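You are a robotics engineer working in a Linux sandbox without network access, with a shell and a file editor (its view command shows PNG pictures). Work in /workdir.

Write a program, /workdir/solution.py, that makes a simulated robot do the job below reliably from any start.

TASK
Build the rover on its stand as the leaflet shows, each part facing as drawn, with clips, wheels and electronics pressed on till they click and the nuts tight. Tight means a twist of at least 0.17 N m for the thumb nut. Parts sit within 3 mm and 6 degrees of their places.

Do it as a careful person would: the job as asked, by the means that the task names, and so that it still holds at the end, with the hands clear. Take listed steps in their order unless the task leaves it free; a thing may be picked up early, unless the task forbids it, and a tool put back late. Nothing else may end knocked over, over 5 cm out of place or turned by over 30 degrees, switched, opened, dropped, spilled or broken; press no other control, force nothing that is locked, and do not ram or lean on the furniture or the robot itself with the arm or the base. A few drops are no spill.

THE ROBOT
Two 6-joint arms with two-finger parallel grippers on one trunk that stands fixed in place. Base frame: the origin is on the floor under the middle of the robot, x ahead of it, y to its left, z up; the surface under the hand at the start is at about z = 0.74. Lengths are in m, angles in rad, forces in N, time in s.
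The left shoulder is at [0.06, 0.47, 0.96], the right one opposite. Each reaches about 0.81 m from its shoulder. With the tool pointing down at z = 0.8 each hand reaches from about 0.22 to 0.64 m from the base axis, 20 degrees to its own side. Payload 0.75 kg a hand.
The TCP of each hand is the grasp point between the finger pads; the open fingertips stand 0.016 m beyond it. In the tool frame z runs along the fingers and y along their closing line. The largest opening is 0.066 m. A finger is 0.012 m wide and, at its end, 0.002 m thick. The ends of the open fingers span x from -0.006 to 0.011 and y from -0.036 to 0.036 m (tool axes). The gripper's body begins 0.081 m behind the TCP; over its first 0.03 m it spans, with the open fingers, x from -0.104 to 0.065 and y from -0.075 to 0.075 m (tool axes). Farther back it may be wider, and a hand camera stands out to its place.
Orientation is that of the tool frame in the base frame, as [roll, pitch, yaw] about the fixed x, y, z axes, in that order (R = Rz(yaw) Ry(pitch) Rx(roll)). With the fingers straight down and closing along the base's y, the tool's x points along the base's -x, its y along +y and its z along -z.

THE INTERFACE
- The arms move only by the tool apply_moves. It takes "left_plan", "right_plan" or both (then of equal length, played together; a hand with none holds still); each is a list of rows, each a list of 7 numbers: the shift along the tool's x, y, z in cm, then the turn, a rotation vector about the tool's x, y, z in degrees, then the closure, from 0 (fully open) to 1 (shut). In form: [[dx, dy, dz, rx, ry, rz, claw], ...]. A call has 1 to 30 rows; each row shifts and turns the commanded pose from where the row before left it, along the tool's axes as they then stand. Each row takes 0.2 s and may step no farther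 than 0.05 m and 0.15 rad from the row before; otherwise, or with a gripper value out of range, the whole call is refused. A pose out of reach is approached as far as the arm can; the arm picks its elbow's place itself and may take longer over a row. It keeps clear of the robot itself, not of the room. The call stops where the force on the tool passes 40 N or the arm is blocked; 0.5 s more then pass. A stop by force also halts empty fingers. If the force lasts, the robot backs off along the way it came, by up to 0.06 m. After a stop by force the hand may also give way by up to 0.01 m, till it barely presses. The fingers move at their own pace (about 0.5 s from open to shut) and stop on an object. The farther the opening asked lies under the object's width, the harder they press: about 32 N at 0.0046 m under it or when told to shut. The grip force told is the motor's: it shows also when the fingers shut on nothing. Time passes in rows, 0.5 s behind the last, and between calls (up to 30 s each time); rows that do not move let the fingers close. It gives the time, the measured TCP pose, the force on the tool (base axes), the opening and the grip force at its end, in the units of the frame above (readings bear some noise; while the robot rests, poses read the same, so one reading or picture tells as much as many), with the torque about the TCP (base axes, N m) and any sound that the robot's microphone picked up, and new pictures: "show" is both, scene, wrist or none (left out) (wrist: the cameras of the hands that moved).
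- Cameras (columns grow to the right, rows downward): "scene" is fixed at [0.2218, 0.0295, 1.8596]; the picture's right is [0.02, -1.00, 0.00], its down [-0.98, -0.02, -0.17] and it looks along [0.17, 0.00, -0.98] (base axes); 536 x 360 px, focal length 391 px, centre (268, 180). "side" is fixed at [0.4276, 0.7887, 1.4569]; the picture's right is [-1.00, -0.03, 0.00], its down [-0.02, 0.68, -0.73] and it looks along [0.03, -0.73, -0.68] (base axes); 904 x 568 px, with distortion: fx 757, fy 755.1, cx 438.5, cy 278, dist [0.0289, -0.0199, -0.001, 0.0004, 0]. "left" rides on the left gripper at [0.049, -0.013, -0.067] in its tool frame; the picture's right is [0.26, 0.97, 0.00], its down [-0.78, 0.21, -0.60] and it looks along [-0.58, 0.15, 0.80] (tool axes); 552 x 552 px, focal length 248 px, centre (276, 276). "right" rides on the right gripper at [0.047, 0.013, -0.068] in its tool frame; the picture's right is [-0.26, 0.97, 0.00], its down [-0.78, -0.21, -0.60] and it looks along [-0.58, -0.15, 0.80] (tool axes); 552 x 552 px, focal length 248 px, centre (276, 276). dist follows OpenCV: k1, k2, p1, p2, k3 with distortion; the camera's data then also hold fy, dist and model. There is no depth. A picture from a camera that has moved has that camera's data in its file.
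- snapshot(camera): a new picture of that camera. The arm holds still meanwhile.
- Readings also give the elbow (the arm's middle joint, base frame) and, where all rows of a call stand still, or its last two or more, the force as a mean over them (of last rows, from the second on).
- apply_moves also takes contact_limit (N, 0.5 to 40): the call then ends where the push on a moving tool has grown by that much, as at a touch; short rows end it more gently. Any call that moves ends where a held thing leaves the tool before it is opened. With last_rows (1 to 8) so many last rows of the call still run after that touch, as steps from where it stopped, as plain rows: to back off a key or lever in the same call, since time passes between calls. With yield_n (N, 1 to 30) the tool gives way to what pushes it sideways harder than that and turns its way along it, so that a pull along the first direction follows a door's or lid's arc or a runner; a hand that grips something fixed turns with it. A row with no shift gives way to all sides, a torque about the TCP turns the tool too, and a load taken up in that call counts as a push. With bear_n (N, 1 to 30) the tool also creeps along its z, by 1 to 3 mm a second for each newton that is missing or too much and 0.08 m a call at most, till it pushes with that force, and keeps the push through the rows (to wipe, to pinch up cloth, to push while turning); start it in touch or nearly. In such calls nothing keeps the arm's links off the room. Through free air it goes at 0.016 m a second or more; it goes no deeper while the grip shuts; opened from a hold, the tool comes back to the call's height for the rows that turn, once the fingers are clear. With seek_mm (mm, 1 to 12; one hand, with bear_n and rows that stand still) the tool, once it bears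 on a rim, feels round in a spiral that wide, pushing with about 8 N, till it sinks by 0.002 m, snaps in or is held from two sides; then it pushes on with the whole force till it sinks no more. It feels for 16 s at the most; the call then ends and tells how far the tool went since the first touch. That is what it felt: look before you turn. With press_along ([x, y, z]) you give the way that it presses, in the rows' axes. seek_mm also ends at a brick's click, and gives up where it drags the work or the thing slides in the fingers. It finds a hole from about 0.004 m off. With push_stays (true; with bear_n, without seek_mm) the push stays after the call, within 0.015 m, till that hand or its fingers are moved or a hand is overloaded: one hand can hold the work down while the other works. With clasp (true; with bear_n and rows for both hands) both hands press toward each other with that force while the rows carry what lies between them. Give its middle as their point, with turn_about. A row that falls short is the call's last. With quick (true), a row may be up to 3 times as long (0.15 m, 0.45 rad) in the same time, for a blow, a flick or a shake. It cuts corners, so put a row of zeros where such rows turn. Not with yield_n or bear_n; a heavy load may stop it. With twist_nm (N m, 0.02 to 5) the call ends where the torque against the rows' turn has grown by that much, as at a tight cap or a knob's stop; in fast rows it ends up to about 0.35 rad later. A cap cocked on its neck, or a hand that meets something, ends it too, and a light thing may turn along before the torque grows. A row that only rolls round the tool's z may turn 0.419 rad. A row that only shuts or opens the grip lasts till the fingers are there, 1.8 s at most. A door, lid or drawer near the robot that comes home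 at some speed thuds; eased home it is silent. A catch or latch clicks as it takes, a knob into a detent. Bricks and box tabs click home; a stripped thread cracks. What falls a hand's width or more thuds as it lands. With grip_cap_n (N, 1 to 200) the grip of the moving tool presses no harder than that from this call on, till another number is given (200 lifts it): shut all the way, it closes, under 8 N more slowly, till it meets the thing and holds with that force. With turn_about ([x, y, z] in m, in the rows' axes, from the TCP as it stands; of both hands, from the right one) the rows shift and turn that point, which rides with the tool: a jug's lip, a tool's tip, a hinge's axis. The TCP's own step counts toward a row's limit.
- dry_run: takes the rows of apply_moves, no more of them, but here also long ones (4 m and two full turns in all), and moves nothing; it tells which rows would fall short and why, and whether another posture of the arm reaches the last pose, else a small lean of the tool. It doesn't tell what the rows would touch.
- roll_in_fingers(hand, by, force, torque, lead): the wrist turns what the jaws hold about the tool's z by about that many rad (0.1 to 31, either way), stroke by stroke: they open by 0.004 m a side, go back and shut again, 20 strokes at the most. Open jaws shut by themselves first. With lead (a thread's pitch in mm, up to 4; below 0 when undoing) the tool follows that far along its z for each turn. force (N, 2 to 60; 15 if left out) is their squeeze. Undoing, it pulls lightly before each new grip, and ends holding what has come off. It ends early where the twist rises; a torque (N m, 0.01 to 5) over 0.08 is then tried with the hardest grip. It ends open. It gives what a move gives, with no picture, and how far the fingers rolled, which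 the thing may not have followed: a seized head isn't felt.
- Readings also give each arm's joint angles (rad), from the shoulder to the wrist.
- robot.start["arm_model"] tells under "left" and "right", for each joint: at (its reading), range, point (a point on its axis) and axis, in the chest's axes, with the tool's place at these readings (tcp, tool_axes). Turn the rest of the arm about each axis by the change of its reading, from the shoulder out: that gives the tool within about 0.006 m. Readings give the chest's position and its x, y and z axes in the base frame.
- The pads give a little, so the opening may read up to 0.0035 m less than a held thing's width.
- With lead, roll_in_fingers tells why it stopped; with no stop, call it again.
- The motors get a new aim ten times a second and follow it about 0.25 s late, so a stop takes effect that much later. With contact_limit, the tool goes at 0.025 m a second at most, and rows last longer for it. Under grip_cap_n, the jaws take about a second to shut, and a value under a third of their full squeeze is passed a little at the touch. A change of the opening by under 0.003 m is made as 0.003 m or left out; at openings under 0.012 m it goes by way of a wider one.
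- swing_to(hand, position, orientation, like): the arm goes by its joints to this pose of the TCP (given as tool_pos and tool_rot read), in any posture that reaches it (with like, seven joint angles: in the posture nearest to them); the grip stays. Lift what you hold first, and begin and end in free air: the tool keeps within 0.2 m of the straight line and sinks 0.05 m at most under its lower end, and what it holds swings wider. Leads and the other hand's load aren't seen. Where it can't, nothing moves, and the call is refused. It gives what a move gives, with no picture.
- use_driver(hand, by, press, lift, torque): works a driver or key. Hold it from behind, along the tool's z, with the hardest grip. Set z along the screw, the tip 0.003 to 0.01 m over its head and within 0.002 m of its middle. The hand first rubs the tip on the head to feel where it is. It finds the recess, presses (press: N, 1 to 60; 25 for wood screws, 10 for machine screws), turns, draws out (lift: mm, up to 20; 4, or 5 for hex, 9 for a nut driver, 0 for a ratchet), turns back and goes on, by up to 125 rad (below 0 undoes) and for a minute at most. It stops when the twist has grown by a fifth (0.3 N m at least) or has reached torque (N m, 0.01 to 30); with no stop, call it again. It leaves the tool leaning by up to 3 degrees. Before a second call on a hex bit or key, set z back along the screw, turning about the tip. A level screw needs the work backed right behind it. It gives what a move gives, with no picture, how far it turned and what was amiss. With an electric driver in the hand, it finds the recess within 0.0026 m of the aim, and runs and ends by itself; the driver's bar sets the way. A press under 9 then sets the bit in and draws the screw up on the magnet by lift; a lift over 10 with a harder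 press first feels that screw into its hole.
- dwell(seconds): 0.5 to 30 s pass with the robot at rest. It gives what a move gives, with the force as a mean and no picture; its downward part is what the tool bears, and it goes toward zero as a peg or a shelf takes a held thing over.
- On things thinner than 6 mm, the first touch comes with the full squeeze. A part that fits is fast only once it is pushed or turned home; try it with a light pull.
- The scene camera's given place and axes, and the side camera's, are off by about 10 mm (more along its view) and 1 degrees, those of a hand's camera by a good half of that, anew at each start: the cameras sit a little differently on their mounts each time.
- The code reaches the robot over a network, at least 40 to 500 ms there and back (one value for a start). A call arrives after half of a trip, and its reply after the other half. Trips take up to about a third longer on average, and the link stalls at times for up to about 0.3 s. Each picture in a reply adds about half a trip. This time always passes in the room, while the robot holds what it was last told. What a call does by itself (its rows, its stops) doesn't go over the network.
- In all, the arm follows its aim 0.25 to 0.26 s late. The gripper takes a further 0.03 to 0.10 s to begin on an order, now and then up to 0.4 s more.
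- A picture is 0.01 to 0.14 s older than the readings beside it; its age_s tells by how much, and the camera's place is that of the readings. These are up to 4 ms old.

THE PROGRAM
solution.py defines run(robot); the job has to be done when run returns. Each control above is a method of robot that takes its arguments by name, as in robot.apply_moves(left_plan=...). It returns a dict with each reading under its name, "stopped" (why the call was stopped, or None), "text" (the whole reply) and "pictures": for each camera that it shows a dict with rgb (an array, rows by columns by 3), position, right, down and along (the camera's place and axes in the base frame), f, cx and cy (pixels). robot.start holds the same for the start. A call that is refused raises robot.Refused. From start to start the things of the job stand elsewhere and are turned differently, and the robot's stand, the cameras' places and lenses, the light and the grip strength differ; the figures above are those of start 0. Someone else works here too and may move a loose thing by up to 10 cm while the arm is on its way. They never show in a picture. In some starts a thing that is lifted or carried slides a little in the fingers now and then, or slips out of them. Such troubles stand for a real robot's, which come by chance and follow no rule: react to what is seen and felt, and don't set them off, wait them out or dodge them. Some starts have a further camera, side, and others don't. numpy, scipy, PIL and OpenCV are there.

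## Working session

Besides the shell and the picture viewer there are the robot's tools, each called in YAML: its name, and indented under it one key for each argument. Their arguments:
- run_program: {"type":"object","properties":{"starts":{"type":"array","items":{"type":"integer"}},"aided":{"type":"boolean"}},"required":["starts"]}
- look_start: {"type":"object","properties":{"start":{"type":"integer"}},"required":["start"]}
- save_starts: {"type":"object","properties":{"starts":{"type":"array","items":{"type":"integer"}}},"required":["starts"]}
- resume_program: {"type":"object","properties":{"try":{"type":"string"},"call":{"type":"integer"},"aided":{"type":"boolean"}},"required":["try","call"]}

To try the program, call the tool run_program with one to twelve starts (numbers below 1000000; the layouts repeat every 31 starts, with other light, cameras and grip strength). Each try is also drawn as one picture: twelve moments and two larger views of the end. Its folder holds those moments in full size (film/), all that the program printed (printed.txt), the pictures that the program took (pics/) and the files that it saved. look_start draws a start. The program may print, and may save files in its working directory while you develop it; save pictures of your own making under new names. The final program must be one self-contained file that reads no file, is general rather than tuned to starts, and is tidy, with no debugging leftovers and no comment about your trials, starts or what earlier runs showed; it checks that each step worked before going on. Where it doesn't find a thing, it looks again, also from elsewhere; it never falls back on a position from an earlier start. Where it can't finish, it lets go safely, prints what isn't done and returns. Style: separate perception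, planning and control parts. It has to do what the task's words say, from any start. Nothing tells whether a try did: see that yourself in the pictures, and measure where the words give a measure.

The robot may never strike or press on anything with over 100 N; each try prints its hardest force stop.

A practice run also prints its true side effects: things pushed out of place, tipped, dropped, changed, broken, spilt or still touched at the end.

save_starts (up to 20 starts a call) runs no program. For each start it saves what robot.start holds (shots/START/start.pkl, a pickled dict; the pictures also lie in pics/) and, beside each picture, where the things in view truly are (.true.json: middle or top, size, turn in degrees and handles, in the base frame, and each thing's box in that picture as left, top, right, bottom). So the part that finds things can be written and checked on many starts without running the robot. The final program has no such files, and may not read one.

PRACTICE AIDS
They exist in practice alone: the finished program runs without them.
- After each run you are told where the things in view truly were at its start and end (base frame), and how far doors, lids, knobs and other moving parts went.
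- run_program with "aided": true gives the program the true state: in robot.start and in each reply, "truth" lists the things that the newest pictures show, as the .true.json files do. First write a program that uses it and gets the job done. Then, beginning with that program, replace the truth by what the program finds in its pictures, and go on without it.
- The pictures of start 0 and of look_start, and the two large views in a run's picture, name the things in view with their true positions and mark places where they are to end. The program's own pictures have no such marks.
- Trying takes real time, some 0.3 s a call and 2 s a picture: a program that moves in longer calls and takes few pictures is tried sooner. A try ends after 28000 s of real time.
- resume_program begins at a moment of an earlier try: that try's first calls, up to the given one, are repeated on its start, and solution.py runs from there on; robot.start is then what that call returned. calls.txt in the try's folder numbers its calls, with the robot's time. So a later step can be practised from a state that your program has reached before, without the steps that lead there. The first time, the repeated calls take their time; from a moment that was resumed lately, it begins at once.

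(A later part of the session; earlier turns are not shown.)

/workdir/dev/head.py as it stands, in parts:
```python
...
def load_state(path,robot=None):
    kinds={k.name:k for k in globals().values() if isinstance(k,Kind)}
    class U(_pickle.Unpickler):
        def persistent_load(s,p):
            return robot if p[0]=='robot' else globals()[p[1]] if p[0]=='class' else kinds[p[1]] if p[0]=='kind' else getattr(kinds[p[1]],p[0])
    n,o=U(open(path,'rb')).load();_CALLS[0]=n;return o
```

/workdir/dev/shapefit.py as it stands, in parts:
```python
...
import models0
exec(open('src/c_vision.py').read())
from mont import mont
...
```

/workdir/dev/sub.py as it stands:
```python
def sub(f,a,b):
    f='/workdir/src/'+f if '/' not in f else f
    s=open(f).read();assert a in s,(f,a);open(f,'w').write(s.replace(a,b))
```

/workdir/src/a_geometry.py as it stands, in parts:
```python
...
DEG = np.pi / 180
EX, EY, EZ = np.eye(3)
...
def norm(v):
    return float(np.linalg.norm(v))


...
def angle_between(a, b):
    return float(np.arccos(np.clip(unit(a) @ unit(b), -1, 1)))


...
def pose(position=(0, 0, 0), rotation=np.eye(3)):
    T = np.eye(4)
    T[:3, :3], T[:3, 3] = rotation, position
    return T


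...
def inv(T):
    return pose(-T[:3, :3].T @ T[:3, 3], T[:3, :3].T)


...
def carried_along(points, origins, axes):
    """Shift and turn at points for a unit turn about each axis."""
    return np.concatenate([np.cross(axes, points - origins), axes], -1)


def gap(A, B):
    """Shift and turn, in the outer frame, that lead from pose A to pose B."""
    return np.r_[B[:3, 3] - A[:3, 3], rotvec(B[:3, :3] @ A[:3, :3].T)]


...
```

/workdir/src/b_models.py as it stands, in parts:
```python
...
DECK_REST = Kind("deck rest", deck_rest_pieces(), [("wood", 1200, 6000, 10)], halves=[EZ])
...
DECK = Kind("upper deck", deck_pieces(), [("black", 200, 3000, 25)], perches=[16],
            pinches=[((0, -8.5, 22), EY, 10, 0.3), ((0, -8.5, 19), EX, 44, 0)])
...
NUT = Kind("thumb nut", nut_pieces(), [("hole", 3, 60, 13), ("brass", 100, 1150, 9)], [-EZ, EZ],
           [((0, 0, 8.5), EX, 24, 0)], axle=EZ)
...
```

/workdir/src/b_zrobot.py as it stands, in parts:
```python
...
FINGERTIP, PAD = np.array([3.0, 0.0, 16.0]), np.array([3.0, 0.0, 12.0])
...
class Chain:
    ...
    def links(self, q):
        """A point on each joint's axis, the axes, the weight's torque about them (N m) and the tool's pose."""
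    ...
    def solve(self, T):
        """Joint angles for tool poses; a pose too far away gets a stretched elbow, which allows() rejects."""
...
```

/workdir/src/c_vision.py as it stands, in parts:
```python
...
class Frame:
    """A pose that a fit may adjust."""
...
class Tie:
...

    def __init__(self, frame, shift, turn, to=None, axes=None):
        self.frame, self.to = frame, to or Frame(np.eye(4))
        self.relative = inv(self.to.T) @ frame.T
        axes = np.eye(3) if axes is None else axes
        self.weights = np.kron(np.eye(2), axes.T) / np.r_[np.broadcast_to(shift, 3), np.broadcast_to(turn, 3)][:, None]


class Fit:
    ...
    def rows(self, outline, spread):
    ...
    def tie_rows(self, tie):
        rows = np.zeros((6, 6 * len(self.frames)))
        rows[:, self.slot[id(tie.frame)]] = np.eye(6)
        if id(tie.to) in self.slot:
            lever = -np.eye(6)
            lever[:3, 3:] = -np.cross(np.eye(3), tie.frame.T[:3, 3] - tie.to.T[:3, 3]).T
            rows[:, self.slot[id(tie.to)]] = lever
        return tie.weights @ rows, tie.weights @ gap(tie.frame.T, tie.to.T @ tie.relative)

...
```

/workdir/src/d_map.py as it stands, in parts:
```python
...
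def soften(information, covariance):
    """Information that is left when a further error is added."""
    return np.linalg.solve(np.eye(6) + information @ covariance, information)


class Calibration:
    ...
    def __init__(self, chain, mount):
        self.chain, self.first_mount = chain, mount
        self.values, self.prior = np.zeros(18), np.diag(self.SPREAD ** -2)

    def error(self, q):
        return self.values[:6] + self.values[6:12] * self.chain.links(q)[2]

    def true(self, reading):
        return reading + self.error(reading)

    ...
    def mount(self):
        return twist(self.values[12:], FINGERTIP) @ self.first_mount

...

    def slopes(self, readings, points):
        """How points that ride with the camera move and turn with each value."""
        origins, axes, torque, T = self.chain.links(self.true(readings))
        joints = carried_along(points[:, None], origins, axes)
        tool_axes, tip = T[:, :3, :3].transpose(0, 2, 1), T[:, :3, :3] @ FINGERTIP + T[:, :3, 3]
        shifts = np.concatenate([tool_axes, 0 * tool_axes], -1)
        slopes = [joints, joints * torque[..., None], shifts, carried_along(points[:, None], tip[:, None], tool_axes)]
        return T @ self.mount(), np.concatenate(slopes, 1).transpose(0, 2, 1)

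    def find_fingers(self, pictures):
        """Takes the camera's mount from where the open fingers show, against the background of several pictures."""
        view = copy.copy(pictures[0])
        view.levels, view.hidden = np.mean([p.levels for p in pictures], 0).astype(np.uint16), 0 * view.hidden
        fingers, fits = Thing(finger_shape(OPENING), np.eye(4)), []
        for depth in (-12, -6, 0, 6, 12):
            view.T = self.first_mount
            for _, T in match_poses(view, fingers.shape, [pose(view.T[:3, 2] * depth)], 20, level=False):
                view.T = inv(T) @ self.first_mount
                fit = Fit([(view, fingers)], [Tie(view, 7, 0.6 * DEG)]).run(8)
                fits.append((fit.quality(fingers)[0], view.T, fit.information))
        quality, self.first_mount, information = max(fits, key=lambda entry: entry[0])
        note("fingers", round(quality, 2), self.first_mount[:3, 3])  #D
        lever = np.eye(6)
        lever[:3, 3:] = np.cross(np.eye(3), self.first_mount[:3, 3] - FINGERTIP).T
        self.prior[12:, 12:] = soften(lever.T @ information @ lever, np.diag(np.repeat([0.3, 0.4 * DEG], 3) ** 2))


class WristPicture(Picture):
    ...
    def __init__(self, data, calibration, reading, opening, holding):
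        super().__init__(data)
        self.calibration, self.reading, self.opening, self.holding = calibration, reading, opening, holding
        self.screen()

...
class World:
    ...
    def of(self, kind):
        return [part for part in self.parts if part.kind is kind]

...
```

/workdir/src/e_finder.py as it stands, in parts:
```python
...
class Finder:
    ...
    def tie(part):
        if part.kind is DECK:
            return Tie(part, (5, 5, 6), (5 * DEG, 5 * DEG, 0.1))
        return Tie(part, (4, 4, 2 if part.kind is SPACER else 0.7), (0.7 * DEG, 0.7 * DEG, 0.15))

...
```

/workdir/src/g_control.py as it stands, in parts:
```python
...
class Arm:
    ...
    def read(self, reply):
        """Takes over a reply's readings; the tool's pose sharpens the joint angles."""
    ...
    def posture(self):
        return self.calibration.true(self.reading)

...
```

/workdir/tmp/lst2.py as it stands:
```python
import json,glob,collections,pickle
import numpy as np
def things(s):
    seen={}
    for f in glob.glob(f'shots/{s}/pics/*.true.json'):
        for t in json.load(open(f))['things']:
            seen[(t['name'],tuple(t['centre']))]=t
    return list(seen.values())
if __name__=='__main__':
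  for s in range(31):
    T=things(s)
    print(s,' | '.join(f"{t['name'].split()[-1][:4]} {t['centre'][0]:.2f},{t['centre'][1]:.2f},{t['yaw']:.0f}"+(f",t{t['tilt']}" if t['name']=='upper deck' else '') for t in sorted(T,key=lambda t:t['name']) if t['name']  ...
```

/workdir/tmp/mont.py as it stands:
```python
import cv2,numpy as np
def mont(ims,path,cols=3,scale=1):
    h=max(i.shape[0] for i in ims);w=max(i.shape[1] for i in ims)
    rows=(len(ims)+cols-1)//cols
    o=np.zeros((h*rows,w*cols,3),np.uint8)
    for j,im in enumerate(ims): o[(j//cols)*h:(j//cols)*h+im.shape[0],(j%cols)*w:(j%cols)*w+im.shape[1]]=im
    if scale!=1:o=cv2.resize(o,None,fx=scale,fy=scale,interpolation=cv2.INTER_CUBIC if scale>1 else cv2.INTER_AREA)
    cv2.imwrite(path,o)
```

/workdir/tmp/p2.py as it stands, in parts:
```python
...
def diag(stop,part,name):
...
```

View /workdir/runs/014_start0/film.png

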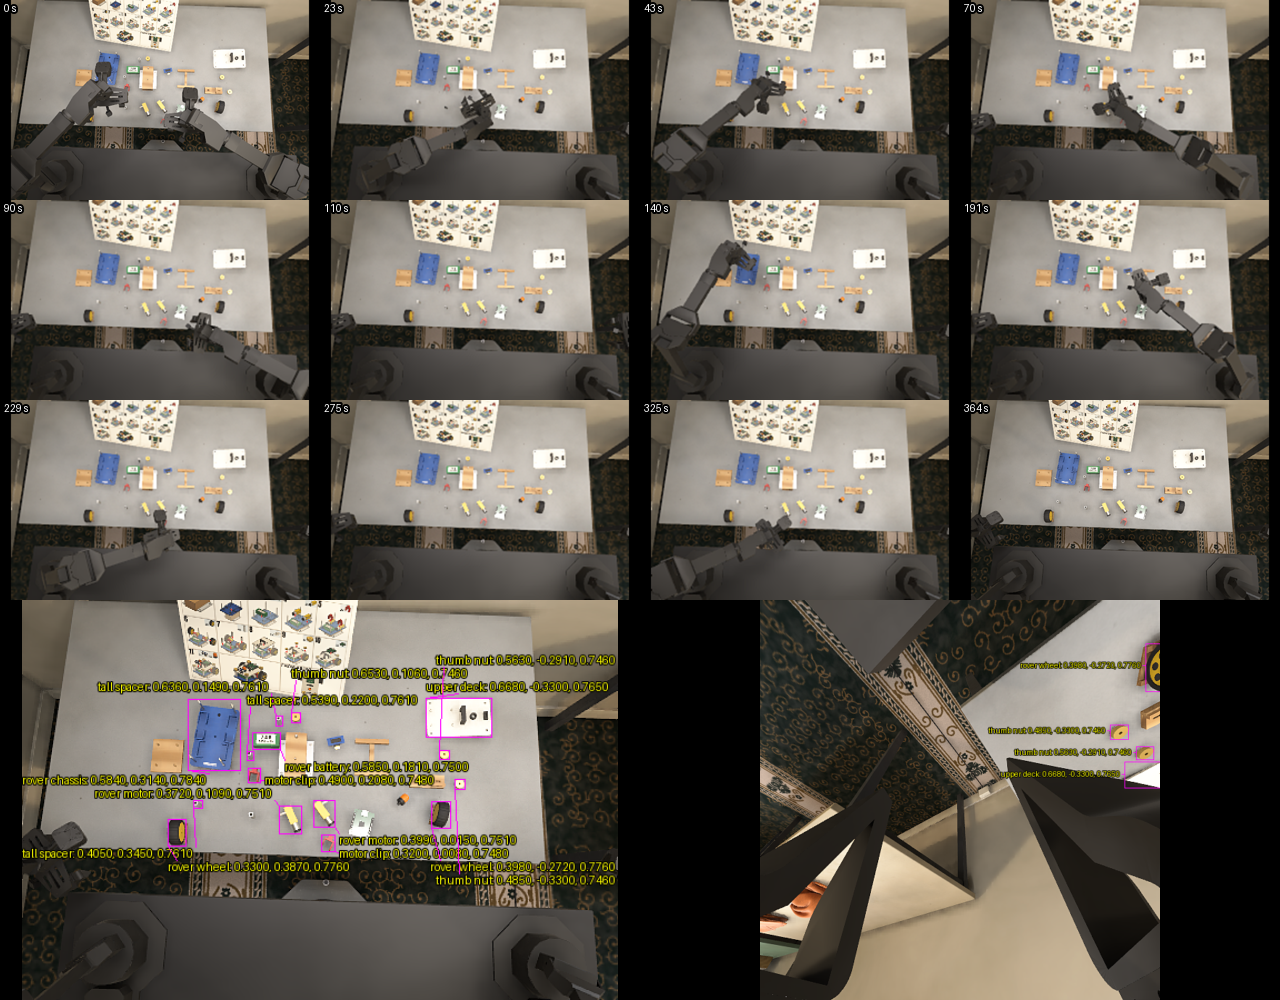

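View /workdir/tmp/m0.png

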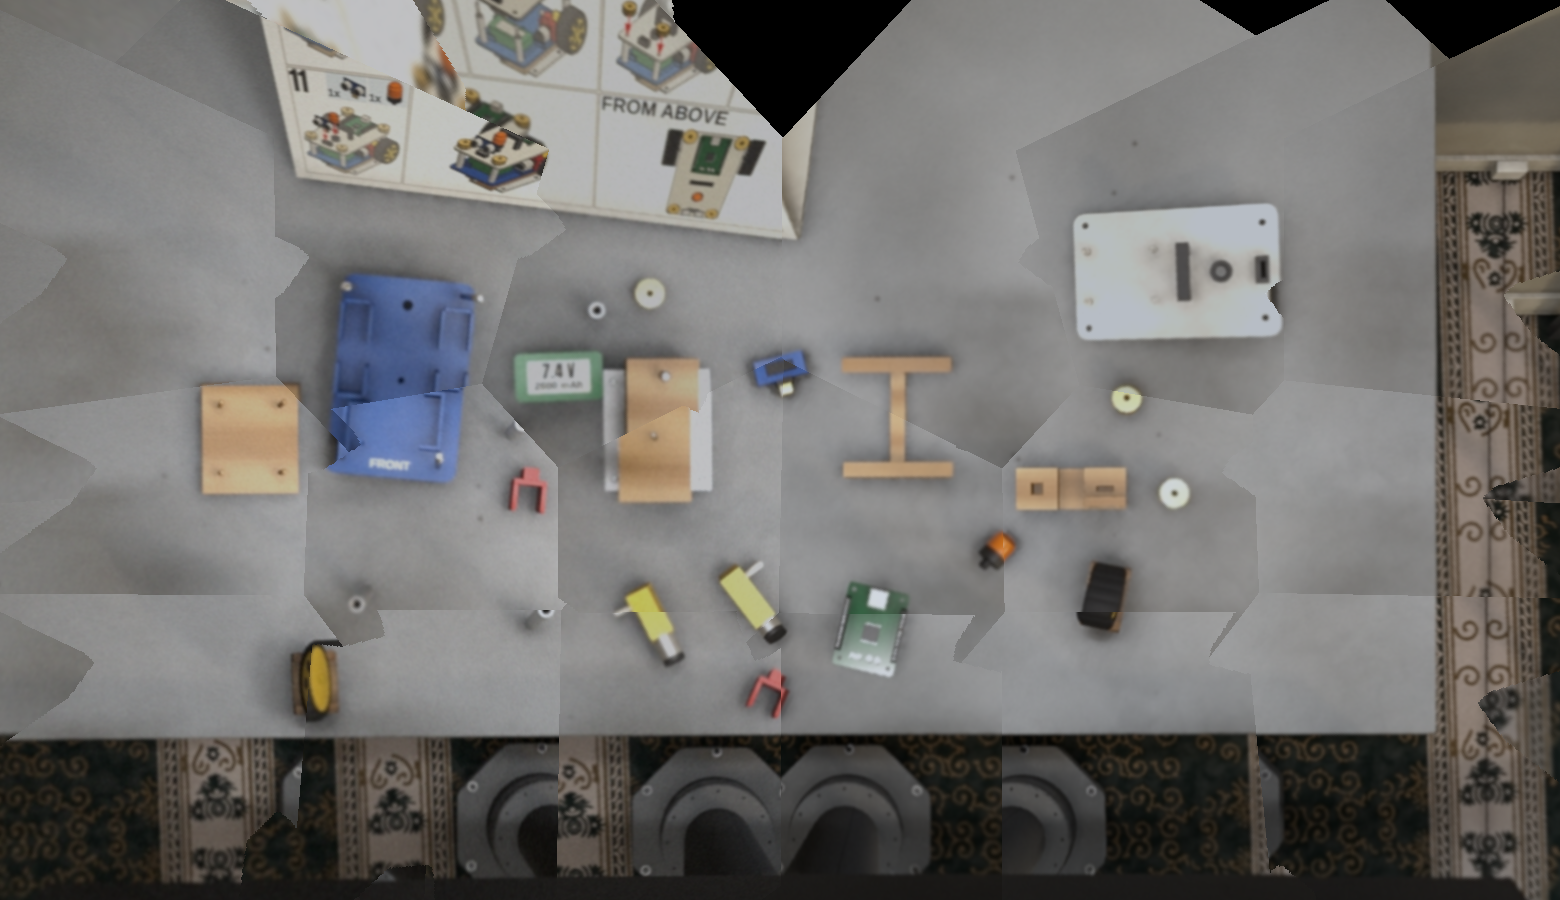

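```bash
cd /workdir && grep -E "found thumb|missing" tmp/find*.txt | awk -F: '{print $1}' | sort | uniq -c; cat tmp/t4.py; ls runs/014_start0 runs/014_start0/film | head -40
```

```text
      3 tmp/find0.txt
      4 tmp/find1.txt
      3 tmp/find12.txt
      4 tmp/find17.txt
      4 tmp/find19.txt
      4 tmp/find2.txt
      4 tmp/find23.txt
      4 tmp/find26.txt
      4 tmp/find6.txt
      4 tmp/find8.txt
      3 tmp/find9.txt
exec(open('dev/lib.py').read())
# ortho mosaic of the table from survey pictures
s=int(sys.argv[1]);z=float(sys.argv[2])
st,pics=load_state(f'tmp/found{s}.pkl');W=st.world
sc=1.2
X,Y=np.meshgrid(np.arange(900,150,-1/sc),np.arange(650,-650,-1/sc),indexing='ij')
P=np.stack([X,Y,0*X+z],-1);best=np.full(X.shape,1e9);out=np.zeros(X.shape+(3,),np.uint8)
for p in pics:
    uv=p.project(P);d=np.linalg.norm(P[...,:2]-p.T[:2,3],axis=-1)
    ok=p.shows(uv)&(d<best);im=(np.clip(p.sample(uv)*150,0,255)).astype(np.uint8)
    out[ok]=im[ok];best[ok]=d[ok]
cv2.imwrite('tmp/a.png',out[...,::-1])
runs/014_start0:
calls.txt
film
film.png
log.txt
pics
printed.txt
solution.py
stock.pkl
tape.pkl

runs/014_start0/film:
00_0s.png
01_23s.png
02_43s.png
03_70s.png
04_90s.png
05_110s.png
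06_140s.png
07_191s.png
08_229s.png
09_275s.png
10_325s.png
11_364s.png
```

```bash
cd /workdir && cat > tmp/q.py <<'E'
exec(open('dev/lib.py').read())
for s in (0,1,2,6,8,9,12,17,19,23,26):
    st,pics=load_state(f'tmp/found{s}.pkl');W=st.world
    d=W.of(DECK)[0];r=W.of(DECK_REST)
    print(s,'deck z',d.T[2,3].round(1),'tilt',round(angle_between(d.T[:3,2],EZ)/DEG,1),'rest dist',[round(norm((x.T-d.T)[:2,3])) for x in r],'nuts',len(W.of(NUT)))
E
python3 tmp/q.py
python3 - <<'E'
import json,glob
for s in range(31):
    t=json.load(open(glob.glob(f'/workdir/shots/{s}/pics/*scene*.true.json')[0]))
    if s==0: print(str(t)[:600])
    th=t if isinstance(t,list) else t.get('things')
    print(s,[ (x.get('middle'),x.get('size')) for x in th if 'deck' in x['name']])
E
```

```text
0 deck z 754.5 tilt 6.3 rest dist [260] nuts 3
1 deck z 743.8 tilt 0.1 rest dist [263] nuts 4
2 deck z 755.2 tilt 6.7 rest dist [55] nuts 4
6 deck z 744.2 tilt 0.0 rest dist [261] nuts 4
8 deck z 744.4 tilt 0.1 rest dist [274] nuts 4
9 deck z 756.0 tilt 0.1 rest dist [] nuts 3
12 deck z 744.1 tilt 0.1 rest dist [211] nuts 3
17 deck z 756.1 tilt 0.1 rest dist [] nuts 4
19 deck z 756.1 tilt 0.1 rest dist [] nuts 4
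23 deck z 755.0 tilt 7.1 rest dist [] nuts 4
26 deck z 744.4 tilt 0.2 rest dist [191] nuts 4
{'time_s': 0.0, 'things': [{'name': 'rover chassis', 'centre': [0.584, 0.314, 0.784], 'size': [0.105, 0.167, 0.083], 'yaw': -96.0, 'tilt': 0, 'foot_top_z': [0.743, 0.826], 'box': [149, 89, 196, 153]}, {'name': 'upper deck', 'centre': [0.668, -0.33, 0.765], 'size': [0.105, 0.167, 0.032], 'yaw': 2.0, 'tilt': 6, 'foot_top_z': [0.74, 0.789], 'box': [363, 88, 422, 123]}, {'name': 'rover battery', 'centre': [0.585, 0.181, 0.75], 'size': [0.07, 0.038, 0.021], 'yaw': -88.0, 'tilt': 0, 'foot_top_z': [0.74, 0.761], 'box': [207, 119, 232, 134]}, {'name': 'rover motor', 'centre': [0.372, 0.109, 0.751], 's
0 [(None, [0.105, 0.167, 0.032])]
1 [(None, [0.105, 0.167, 0.032])]
2 [(None, [0.105, 0.167, 0.032])]
3 [(None, [0.105, 0.167, 0.032])]
4 [(None, [0.105, 0.167, 0.032])]
5 [(None, [0.105, 0.167, 0.032])]
6 [(None, [0.105, 0.167, 0.032])]
7 [(None, [0.105, 0.167, 0.032])]
8 [(None, [0.105, 0.167, 0.032])]
9 [(None, [0.105, 0.167, 0.032])]
10 [(None, [0.105, 0.167, 0.032])]
11 [(None, [0.105, 0.167, 0.032])]
12 [(None, [0.105, 0.167, 0.032])]
13 [(None, [0.105, 0.167, 0.032])]
14 [(None, [0.105, 0.167, 0.032])]
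15 [(None, [0.105, 0.167, 0.032])]
16 [(None, [0.105, 0.167, 0.032])]
17 [(None, [0.105, 0.167, 0.032])]
18 [(None, [0.105, 0.167, 0.032])]
19 [(None, [0.105, 0.167, 0.032])]
20 [(None, [0.105, 0.167, 0.032])]
21 [(None, [0.105, 0.167, 0.032])]
22 [(None, [0.105, 0.167, 0.032])]
23 [(None, [0.105, 0.167, 0.032])]
24 [(None, [0.105, 0.167, 0.032])]
25 [(None, [0.105, 0.167, 0.032])]
26 [(None, [0.105, 0.167, 0.032])]
27 [(None, [0.105, 0.167, 0.032])]
28 [(None, [0.105, 0.167, 0.032])]
29 [(None, [0.105, 0.167, 0.032])]
30 [(None, [0.105, 0.167, 0.032])]
```

```bash
cd /workdir && python3 - <<'E'
import json,glob
for s in range(31):
    th={}
    for f in glob.glob(f'/workdir/shots/{s}/pics/*.true.json'):
        for x in json.load(open(f))['things']: th[(x['name'],tuple(x['centre']))]=x
    th=list(th.values())
    print(s,[(x['name'][-7:],x['centre'],x['tilt'],x['foot_top_z']) for x in th if x['tilt']>1 and 'clip' not in x['name']], sum('nut' in x['name'] for x in th), [x['foot_top_z'][0] for x in th if 'deck' in x['name']])
E
```

```text
0 [('er deck', [0.668, -0.33, 0.765], 6, [0.74, 0.789]), ('r motor', [0.372, 0.109, 0.751], 90, [0.74, 0.762]), ('r motor', [0.399, 0.015, 0.751], 90, [0.74, 0.762]), ('r wheel', [0.33, 0.387, 0.776], 90, [0.743, 0.81]), ('r wheel', [0.398, -0.272, 0.776], 90, [0.743, 0.81])] 3 [0.74]
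1 [('r motor', [0.404, 0.017, 0.751], 90, [0.74, 0.762]), ('r motor', [0.433, -0.149, 0.751], 90, [0.74, 0.762]), ('r wheel', [0.423, 0.248, 0.776], 90, [0.743, 0.81]), ('r wheel', [0.363, -0.46, 0.776], 90, [0.743, 0.81])] 3 [0.74]
2 [('er deck', [0.569, -0.22, 0.767], 7, [0.74, 0.794]), ('r motor', [0.389, 0.022, 0.751], 90, [0.74, 0.762]), ('r motor', [0.395, -0.213, 0.751], 90, [0.74, 0.762]), ('r wheel', [0.413, 0.256, 0.776], 90, [0.743, 0.81]), ('r wheel', [0.408, -0.377, 0.776], 90, [0.743, 0.81])] 3 [0.74]
3 [('r motor', [0.299, 0.099, 0.751], 90, [0.74, 0.762]), ('r motor', [0.368, -0.021, 0.751], 90, [0.74, 0.762]), (' spacer', [0.526, 0.067, 0.746], 90, [0.738, 0.754]), ('r wheel', [0.335, 0.358, 0.776], 90, [0.743, 0.81]), ('r wheel', [0.348, -0.35, 0.776], 90, [0.743, 0.81])] 3 [0.74]
4 [('r motor', [0.274, 0.098, 0.751], 90, [0.74, 0.762]), ('r motor', [0.3, -0.144, 0.751], 90, [0.74, 0.762]), ('r wheel', [0.242, 0.176, 0.776], 90, [0.743, 0.81]), ('r wheel', [0.267, -0.402, 0.776], 90, [0.743, 0.81])] 3 [0.752]
5 [('r motor', [0.336, 0.062, 0.751], 90, [0.74, 0.762]), ('r motor', [0.324, -0.135, 0.751], 90, [0.74, 0.762]), ('r wheel', [0.381, 0.298, 0.776], 90, [0.743, 0.81]), ('r wheel', [0.339, -0.311, 0.776], 90, [0.743, 0.81])] 3 [0.752]
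6 [('r motor', [0.363, 0.196, 0.751], 90, [0.74, 0.762]), ('r motor', [0.287, -0.027, 0.751], 90, [0.74, 0.762]), ('r wheel', [0.295, 0.379, 0.776], 90, [0.743, 0.81]), ('r wheel', [0.337, -0.216, 0.776], 90, [0.743, 0.81])] 3 [0.74]
7 [('r motor', [0.303, 0.107, 0.751], 90, [0.74, 0.762]), ('r motor', [0.296, 0.017, 0.751], 90, [0.74, 0.762]), ('r wheel', [0.304, 0.347, 0.776], 90, [0.743, 0.81]), ('r wheel', [0.34, -0.378, 0.776], 90, [0.743, 0.81])] 3 [0.74]
8 [('r motor', [0.245, 0.124, 0.751], 90, [0.74, 0.762]), ('r motor', [0.347, -0.177, 0.751], 90, [0.74, 0.762]), (' spacer', [0.627, 0.364, 0.746], 90, [0.738, 0.754]), ('r wheel', [0.3, 0.377, 0.776], 90, [0.743, 0.81]), ('r wheel', [0.328, -0.252, 0.776], 90, [0.743, 0.81])] 3 [0.74]
9 [('r motor', [0.406, 0.12, 0.751], 90, [0.74, 0.762]), ('r motor', [0.37, -0.072, 0.751], 90, [0.74, 0.762]), ('r wheel', [0.392, 0.344, 0.776], 90, [0.743, 0.81]), ('r wheel', [0.375, -0.346, 0.776], 90, [0.743, 0.81])] 3 [0.752]
10 [('er deck', [0.587, -0.46, 0.768], 8, [0.74, 0.797]), ('r motor', [0.266, 0.041, 0.751], 90, [0.74, 0.762]), ('r motor', [0.298, -0.168, 0.751], 90, [0.74, 0.762]), ('r wheel', [0.325, 0.338, 0.776], 90, [0.743, 0.81]), ('r wheel', [0.345, -0.266, 0.776], 90, [0.743, 0.81])] 3 [0.74]
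11 [('er deck', [0.43, -0.149, 0.766], 9, [0.74, 0.793]), ('r motor', [0.24, 0.072, 0.751], 90, [0.74, 0.762]), ('r motor', [0.25, -0.115, 0.751], 90, [0.74, 0.762]), ('r wheel', [0.291, 0.322, 0.776], 90, [0.743, 0.81]), ('r wheel', [0.281, -0.431, 0.776], 90, [0.743, 0.81])] 3 [0.74]
12 [('r motor', [0.299, 0.028, 0.751], 90, [0.74, 0.762]), ('r motor', [0.304, -0.053, 0.751], 90, [0.74, 0.762]), (' spacer', [0.411, 0.457, 0.746], 90, [0.739, 0.753]), ('r wheel', [0.288, 0.403, 0.776], 90, [0.743, 0.81]), ('r wheel', [0.362, -0.289, 0.776], 90, [0.743, 0.81])] 3 [0.74]
13 [('r motor', [0.301, -0.067, 0.751], 90, [0.74, 0.762]), ('r motor', [0.324, -0.14, 0.751], 90, [0.74, 0.762]), ('r wheel', [0.25, 0.223, 0.776], 90, [0.743, 0.81]), ('r wheel', [0.309, -0.395, 0.776], 90, [0.743, 0.81])] 3 [0.74]
14 [('r motor', [0.276, 0.041, 0.751], 90, [0.74, 0.762]), ('r motor', [0.299, -0.112, 0.751], 90, [0.74, 0.762]), ('r wheel', [0.233, 0.282, 0.776], 90, [0.743, 0.81]), ('r wheel', [0.264, -0.292, 0.776], 90, [0.743, 0.81])] 3 [0.752]
15 [('r motor', [0.253, 0.086, 0.751], 90, [0.74, 0.762]), ('r motor', [0.302, -0.023, 0.751], 90, [0.74, 0.762]), ('r wheel', [0.238, 0.389, 0.776], 90, [0.743, 0.81]), ('r wheel', [0.245, -0.28, 0.776], 90, [0.743, 0.81])] 3 [0.74]
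16 [('er deck', [0.52, -0.231, 0.763], 8, [0.74, 0.786]), ('r motor', [0.281, 0.214, 0.751], 90, [0.74, 0.762]), ('r motor', [0.29, 0.12, 0.751], 90, [0.74, 0.762]), ('r wheel', [0.3, 0.433, 0.776], 90, [0.743, 0.81]), ('r wheel', [0.242, -0.122, 0.776], 90, [0.743, 0.81])] 3 [0.74]
17 [('r motor', [0.351, -0.111, 0.751], 90, [0.74, 0.762]), ('r motor', [0.448, -0.209, 0.751], 90, [0.74, 0.762]), ('r wheel', [0.471, 0.312, 0.776], 90, [0.743, 0.81]), ('r wheel', [0.374, -0.444, 0.776], 90, [0.743, 0.81])] 3 [0.752]
18 [('er deck', [0.622, -0.288, 0.763], 7, [0.74, 0.785]), ('r motor', [0.329, 0.135, 0.751], 90, [0.74, 0.762]), ('r motor', [0.363, -0.01, 0.751], 90, [0.74, 0.762]), ('r wheel', [0.243, 0.282, 0.776], 90, [0.743, 0.81]), ('r wheel', [0.235, -0.307, 0.776], 90, [0.743, 0.81])] 3 [0.74]
19 [('r motor', [0.29, 0.1, 0.751], 90, [0.74, 0.762]), ('r motor', [0.317, -0.028, 0.751], 90, [0.74, 0.762]), ('r wheel', [0.374, 0.281, 0.776], 90, [0.743, 0.81]), ('r wheel', [0.32, -0.311, 0.776], 90, [0.743, 0.81])] 3 [0.752]
20 [('er deck', [0.494, -0.1, 0.765], 7, [0.74, 0.791]), ('r motor', [0.268, 0.139, 0.751], 90, [0.74, 0.762]), ('r motor', [0.252, -0.008, 0.751], 90, [0.74, 0.762]), ('r wheel', [0.26, 0.268, 0.776], 90, [0.743, 0.81]), ('r wheel', [0.262, -0.288, 0.776], 90, [0.743, 0.81])] 3 [0.74]
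21 [('er deck', [0.582, -0.05, 0.767], 9, [0.74, 0.794]), ('r motor', [0.297, 0.229, 0.751], 90, [0.74, 0.762]), ('r motor', [0.395, 0.037, 0.751], 90, [0.74, 0.762]), ('r wheel', [0.316, 0.443, 0.776], 90, [0.743, 0.81]), ('r wheel', [0.359, -0.243, 0.776], 90, [0.743, 0.81])] 3 [0.74]
22 [('r motor', [0.248, -0.016, 0.751], 90, [0.74, 0.762]), ('r motor', [0.248, -0.093, 0.751], 90, [0.74, 0.762]), ('r wheel', [0.327, 0.299, 0.776], 90, [0.743, 0.81]), ('r wheel', [0.246, -0.312, 0.776], 90, [0.743, 0.81])] 3 [0.752]
23 [('er deck', [0.465, -0.215, 0.767], 7, [0.74, 0.794]), ('r motor', [0.238, 0.063, 0.751], 90, [0.74, 0.762]), ('r motor', [0.25, -0.149, 0.751], 90, [0.74, 0.762]), ('r wheel', [0.258, 0.294, 0.776], 90, [0.743, 0.81]), ('r wheel', [0.267, -0.266, 0.776], 90, [0.743, 0.81])] 3 [0.74]
24 [('r motor', [0.342, 0.154, 0.751], 90, [0.74, 0.762]), ('r motor', [0.366, 0.007, 0.751], 90, [0.74, 0.762]), ('r wheel', [0.406, 0.367, 0.776], 90, [0.743, 0.81]), ('r wheel', [0.341, -0.231, 0.776], 90, [0.743, 0.81])] 3 [0.752]
25 [('er deck', [0.411, -0.104, 0.768], 8, [0.74, 0.796]), ('r motor', [0.241, 0.209, 0.751], 90, [0.74, 0.762]), ('r motor', [0.329, 0.056, 0.751], 90, [0.74, 0.762]), ('r wheel', [0.281, 0.461, 0.776], 90, [0.743, 0.81]), ('r wheel', [0.311, -0.276, 0.776], 90, [0.743, 0.81])] 3 [0.74]
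26 [('r motor', [0.288, -0.021, 0.751], 90, [0.74, 0.762]), ('r motor', [0.312, -0.202, 0.751], 90, [0.74, 0.762]), ('r wheel', [0.375, 0.236, 0.776], 90, [0.743, 0.81]), ('r wheel', [0.299, -0.405, 0.776], 90, [0.743, 0.81])] 3 [0.74]
27 [('r motor', [0.263, 0.186, 0.751], 90, [0.74, 0.762]), ('r motor', [0.315, -0.102, 0.751], 90, [0.74, 0.762]), ('r wheel', [0.329, 0.489, 0.776], 90, [0.743, 0.81]), ('r wheel', [0.309, -0.245, 0.776], 90, [0.743, 0.81])] 3 [0.74]
28 [('er deck', [0.706, -0.313, 0.765], 10, [0.74, 0.79]), ('r motor', [0.326, 0.104, 0.751], 90, [0.74, 0.762]), ('r motor', [0.336, -0.108, 0.751], 90, [0.74, 0.762]), ('r wheel', [0.347, 0.385, 0.776], 90, [0.743, 0.81]), ('r wheel', [0.362, -0.381, 0.776], 90, [0.743, 0.81])] 3 [0.74]
29 [('r motor', [0.377, 0.016, 0.751], 90, [0.74, 0.762]), ('r motor', [0.325, -0.096, 0.751], 90, [0.74, 0.762]), ('r wheel', [0.319, 0.278, 0.776], 90, [0.743, 0.81]), ('r wheel', [0.329, -0.341, 0.776], 90, [0.743, 0.81])] 3 [0.74]
30 [('r motor', [0.387, 0.188, 0.751], 90, [0.74, 0.762]), ('r motor', [0.288, 0.037, 0.751], 90, [0.74, 0.762]), ('r wheel', [0.301, 0.474, 0.776], 90, [0.743, 0.81]), ('r wheel', [0.326, -0.227, 0.776], 90, [0.743, 0.81])] 3 [0.752]
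```

```bash
cd /workdir
cat > tmp/e1.py <<'E'
exec(open('dev/sub.py').read())
sub('src/c_vision.py','''    def __init__(self, frame, shift, turn, to=None, axes=None):
        self.frame, self.to = frame, to or Frame(np.eye(4))
        self.relative = inv(self.to.T) @ frame.T
        axes = np.eye(3) if axes is None else axes
        self.weights = np.kron(np.eye(2), axes.T) / np.r_[np.broadcast_to(shift, 3), np.broadcast_to(turn, 3)][:, None]
''','''    def __init__(self, frame, shift, turn, to=None, at=None):
        """shift, turn: how far it may be off, at the origin and in the axes of the pose at (else at its own origin)."""
        self.frame, self.to = frame, to or Frame(np.eye(4))
        self.relative = inv(self.to.T) @ frame.T
        at = pose(frame.T[:3, 3]) if at is None else at
        spread = np.r_[np.broadcast_to(shift, 3), np.broadcast_to(turn, 3)]
        self.weights = np.kron(np.eye(2), at[:3, :3].T) / spread[:, None] @ lever(at[:3, 3] - frame.T[:3, 3])
''')
sub('src/c_vision.py','''            lever = -np.eye(6)
            lever[:3, 3:] = -np.cross(np.eye(3), tie.frame.T[:3, 3] - tie.to.T[:3, 3]).T
            rows[:, self.slot[id(tie.to)]] = lever
''','''            rows[:, self.slot[id(tie.to)]] = -lever(tie.frame.T[:3, 3] - tie.to.T[:3, 3])
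''')
sub('src/a_geometry.py','''def gap(A, B):''','''def lever(offset):
    """Takes a small shift and turn at one point of a body to those at another."""
    L = np.eye(6)
    L[:3, 3:] = np.cross(np.eye(3), offset).T
    return L


def gap(A, B):''')
sub('src/d_map.py','''        lever = np.eye(6)
        lever[:3, 3:] = np.cross(np.eye(3), self.first_mount[:3, 3] - FINGERTIP).T
        self.prior[12:, 12:] = soften(lever.T @ information @ lever, np.diag(np.repeat([0.3, 0.4 * DEG], 3) ** 2))
''','''        L = lever(self.first_mount[:3, 3] - FINGERTIP)
        self.prior[12:, 12:] = soften(L.T @ information @ L, np.diag(np.repeat([0.3, 0.4 * DEG], 3) ** 2))
''')
sub('src/d_map.py','''        self.values, self.prior = np.zeros(18), np.diag(self.SPREAD ** -2)

    def error(self, q):
        return self.values[:6] + self.values[6:12] * self.chain.links(q)[2]
''','''        self.values, self.prior = np.zeros(18), np.diag(self.SPREAD ** -2)
        self.local = np.zeros(6)

    def error(self, q):
        return self.values[:6] + self.values[6:12] * self.chain.links(q)[2] + self.local
''')
sub('src/d_map.py','''    def slopes(self, readings, points):''','''    def correct(self, reading, camera):
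        """Adds what the camera's true pose tells beyond the values; that holds only near this posture."""
        origins, axes, _, T = self.chain.links(self.true(reading))
        weights = np.repeat([1 / 0.03, 1 / 0.0003], 3)
        slope = carried_along(T[:3, 3], origins, axes).T * weights[:, None]
        miss = gap(T, camera @ inv(self.mount())) * weights
        self.local = self.local + np.linalg.solve(slope.T @ slope + np.eye(6) / 0.01 ** 2, slope.T @ miss)

    def slopes(self, readings, points):''')
E
python3 tmp/e1.py; cat dev/sub.py; python3 - <<'E'
import pickle
L=pickle.load(open('/workdir/runs/009_start23/log.pkl','rb'))
for n,h,r in L[27:33]: print(n,h,r['left_width'],r['right_width'],r['left_gripper_force'])
print(L[30][2]['text'])
E
head -5 runs/014_start23/calls.txt | cut -c1-300; tail -2 runs/014_start23/calls.txt | cut -c1-300
```

```text
def sub(f,a,b):
    f='/workdir/src/'+f if '/' not in f else f
    s=open(f).read();assert a in s,(f,a);open(f,'w').write(s.replace(a,b))
1 2.4 s swing_to
2 4.5 s swing_to
3 4.7 s snapshot
4 5.1 s snapshot
5 15.3 s apply_moves
42 147.3 s apply_moves
43 149.4 s apply_movesTraceback (most recent call last):
  File "<stdin>", line 3, in <module>
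KeyError: 'left_width'
```

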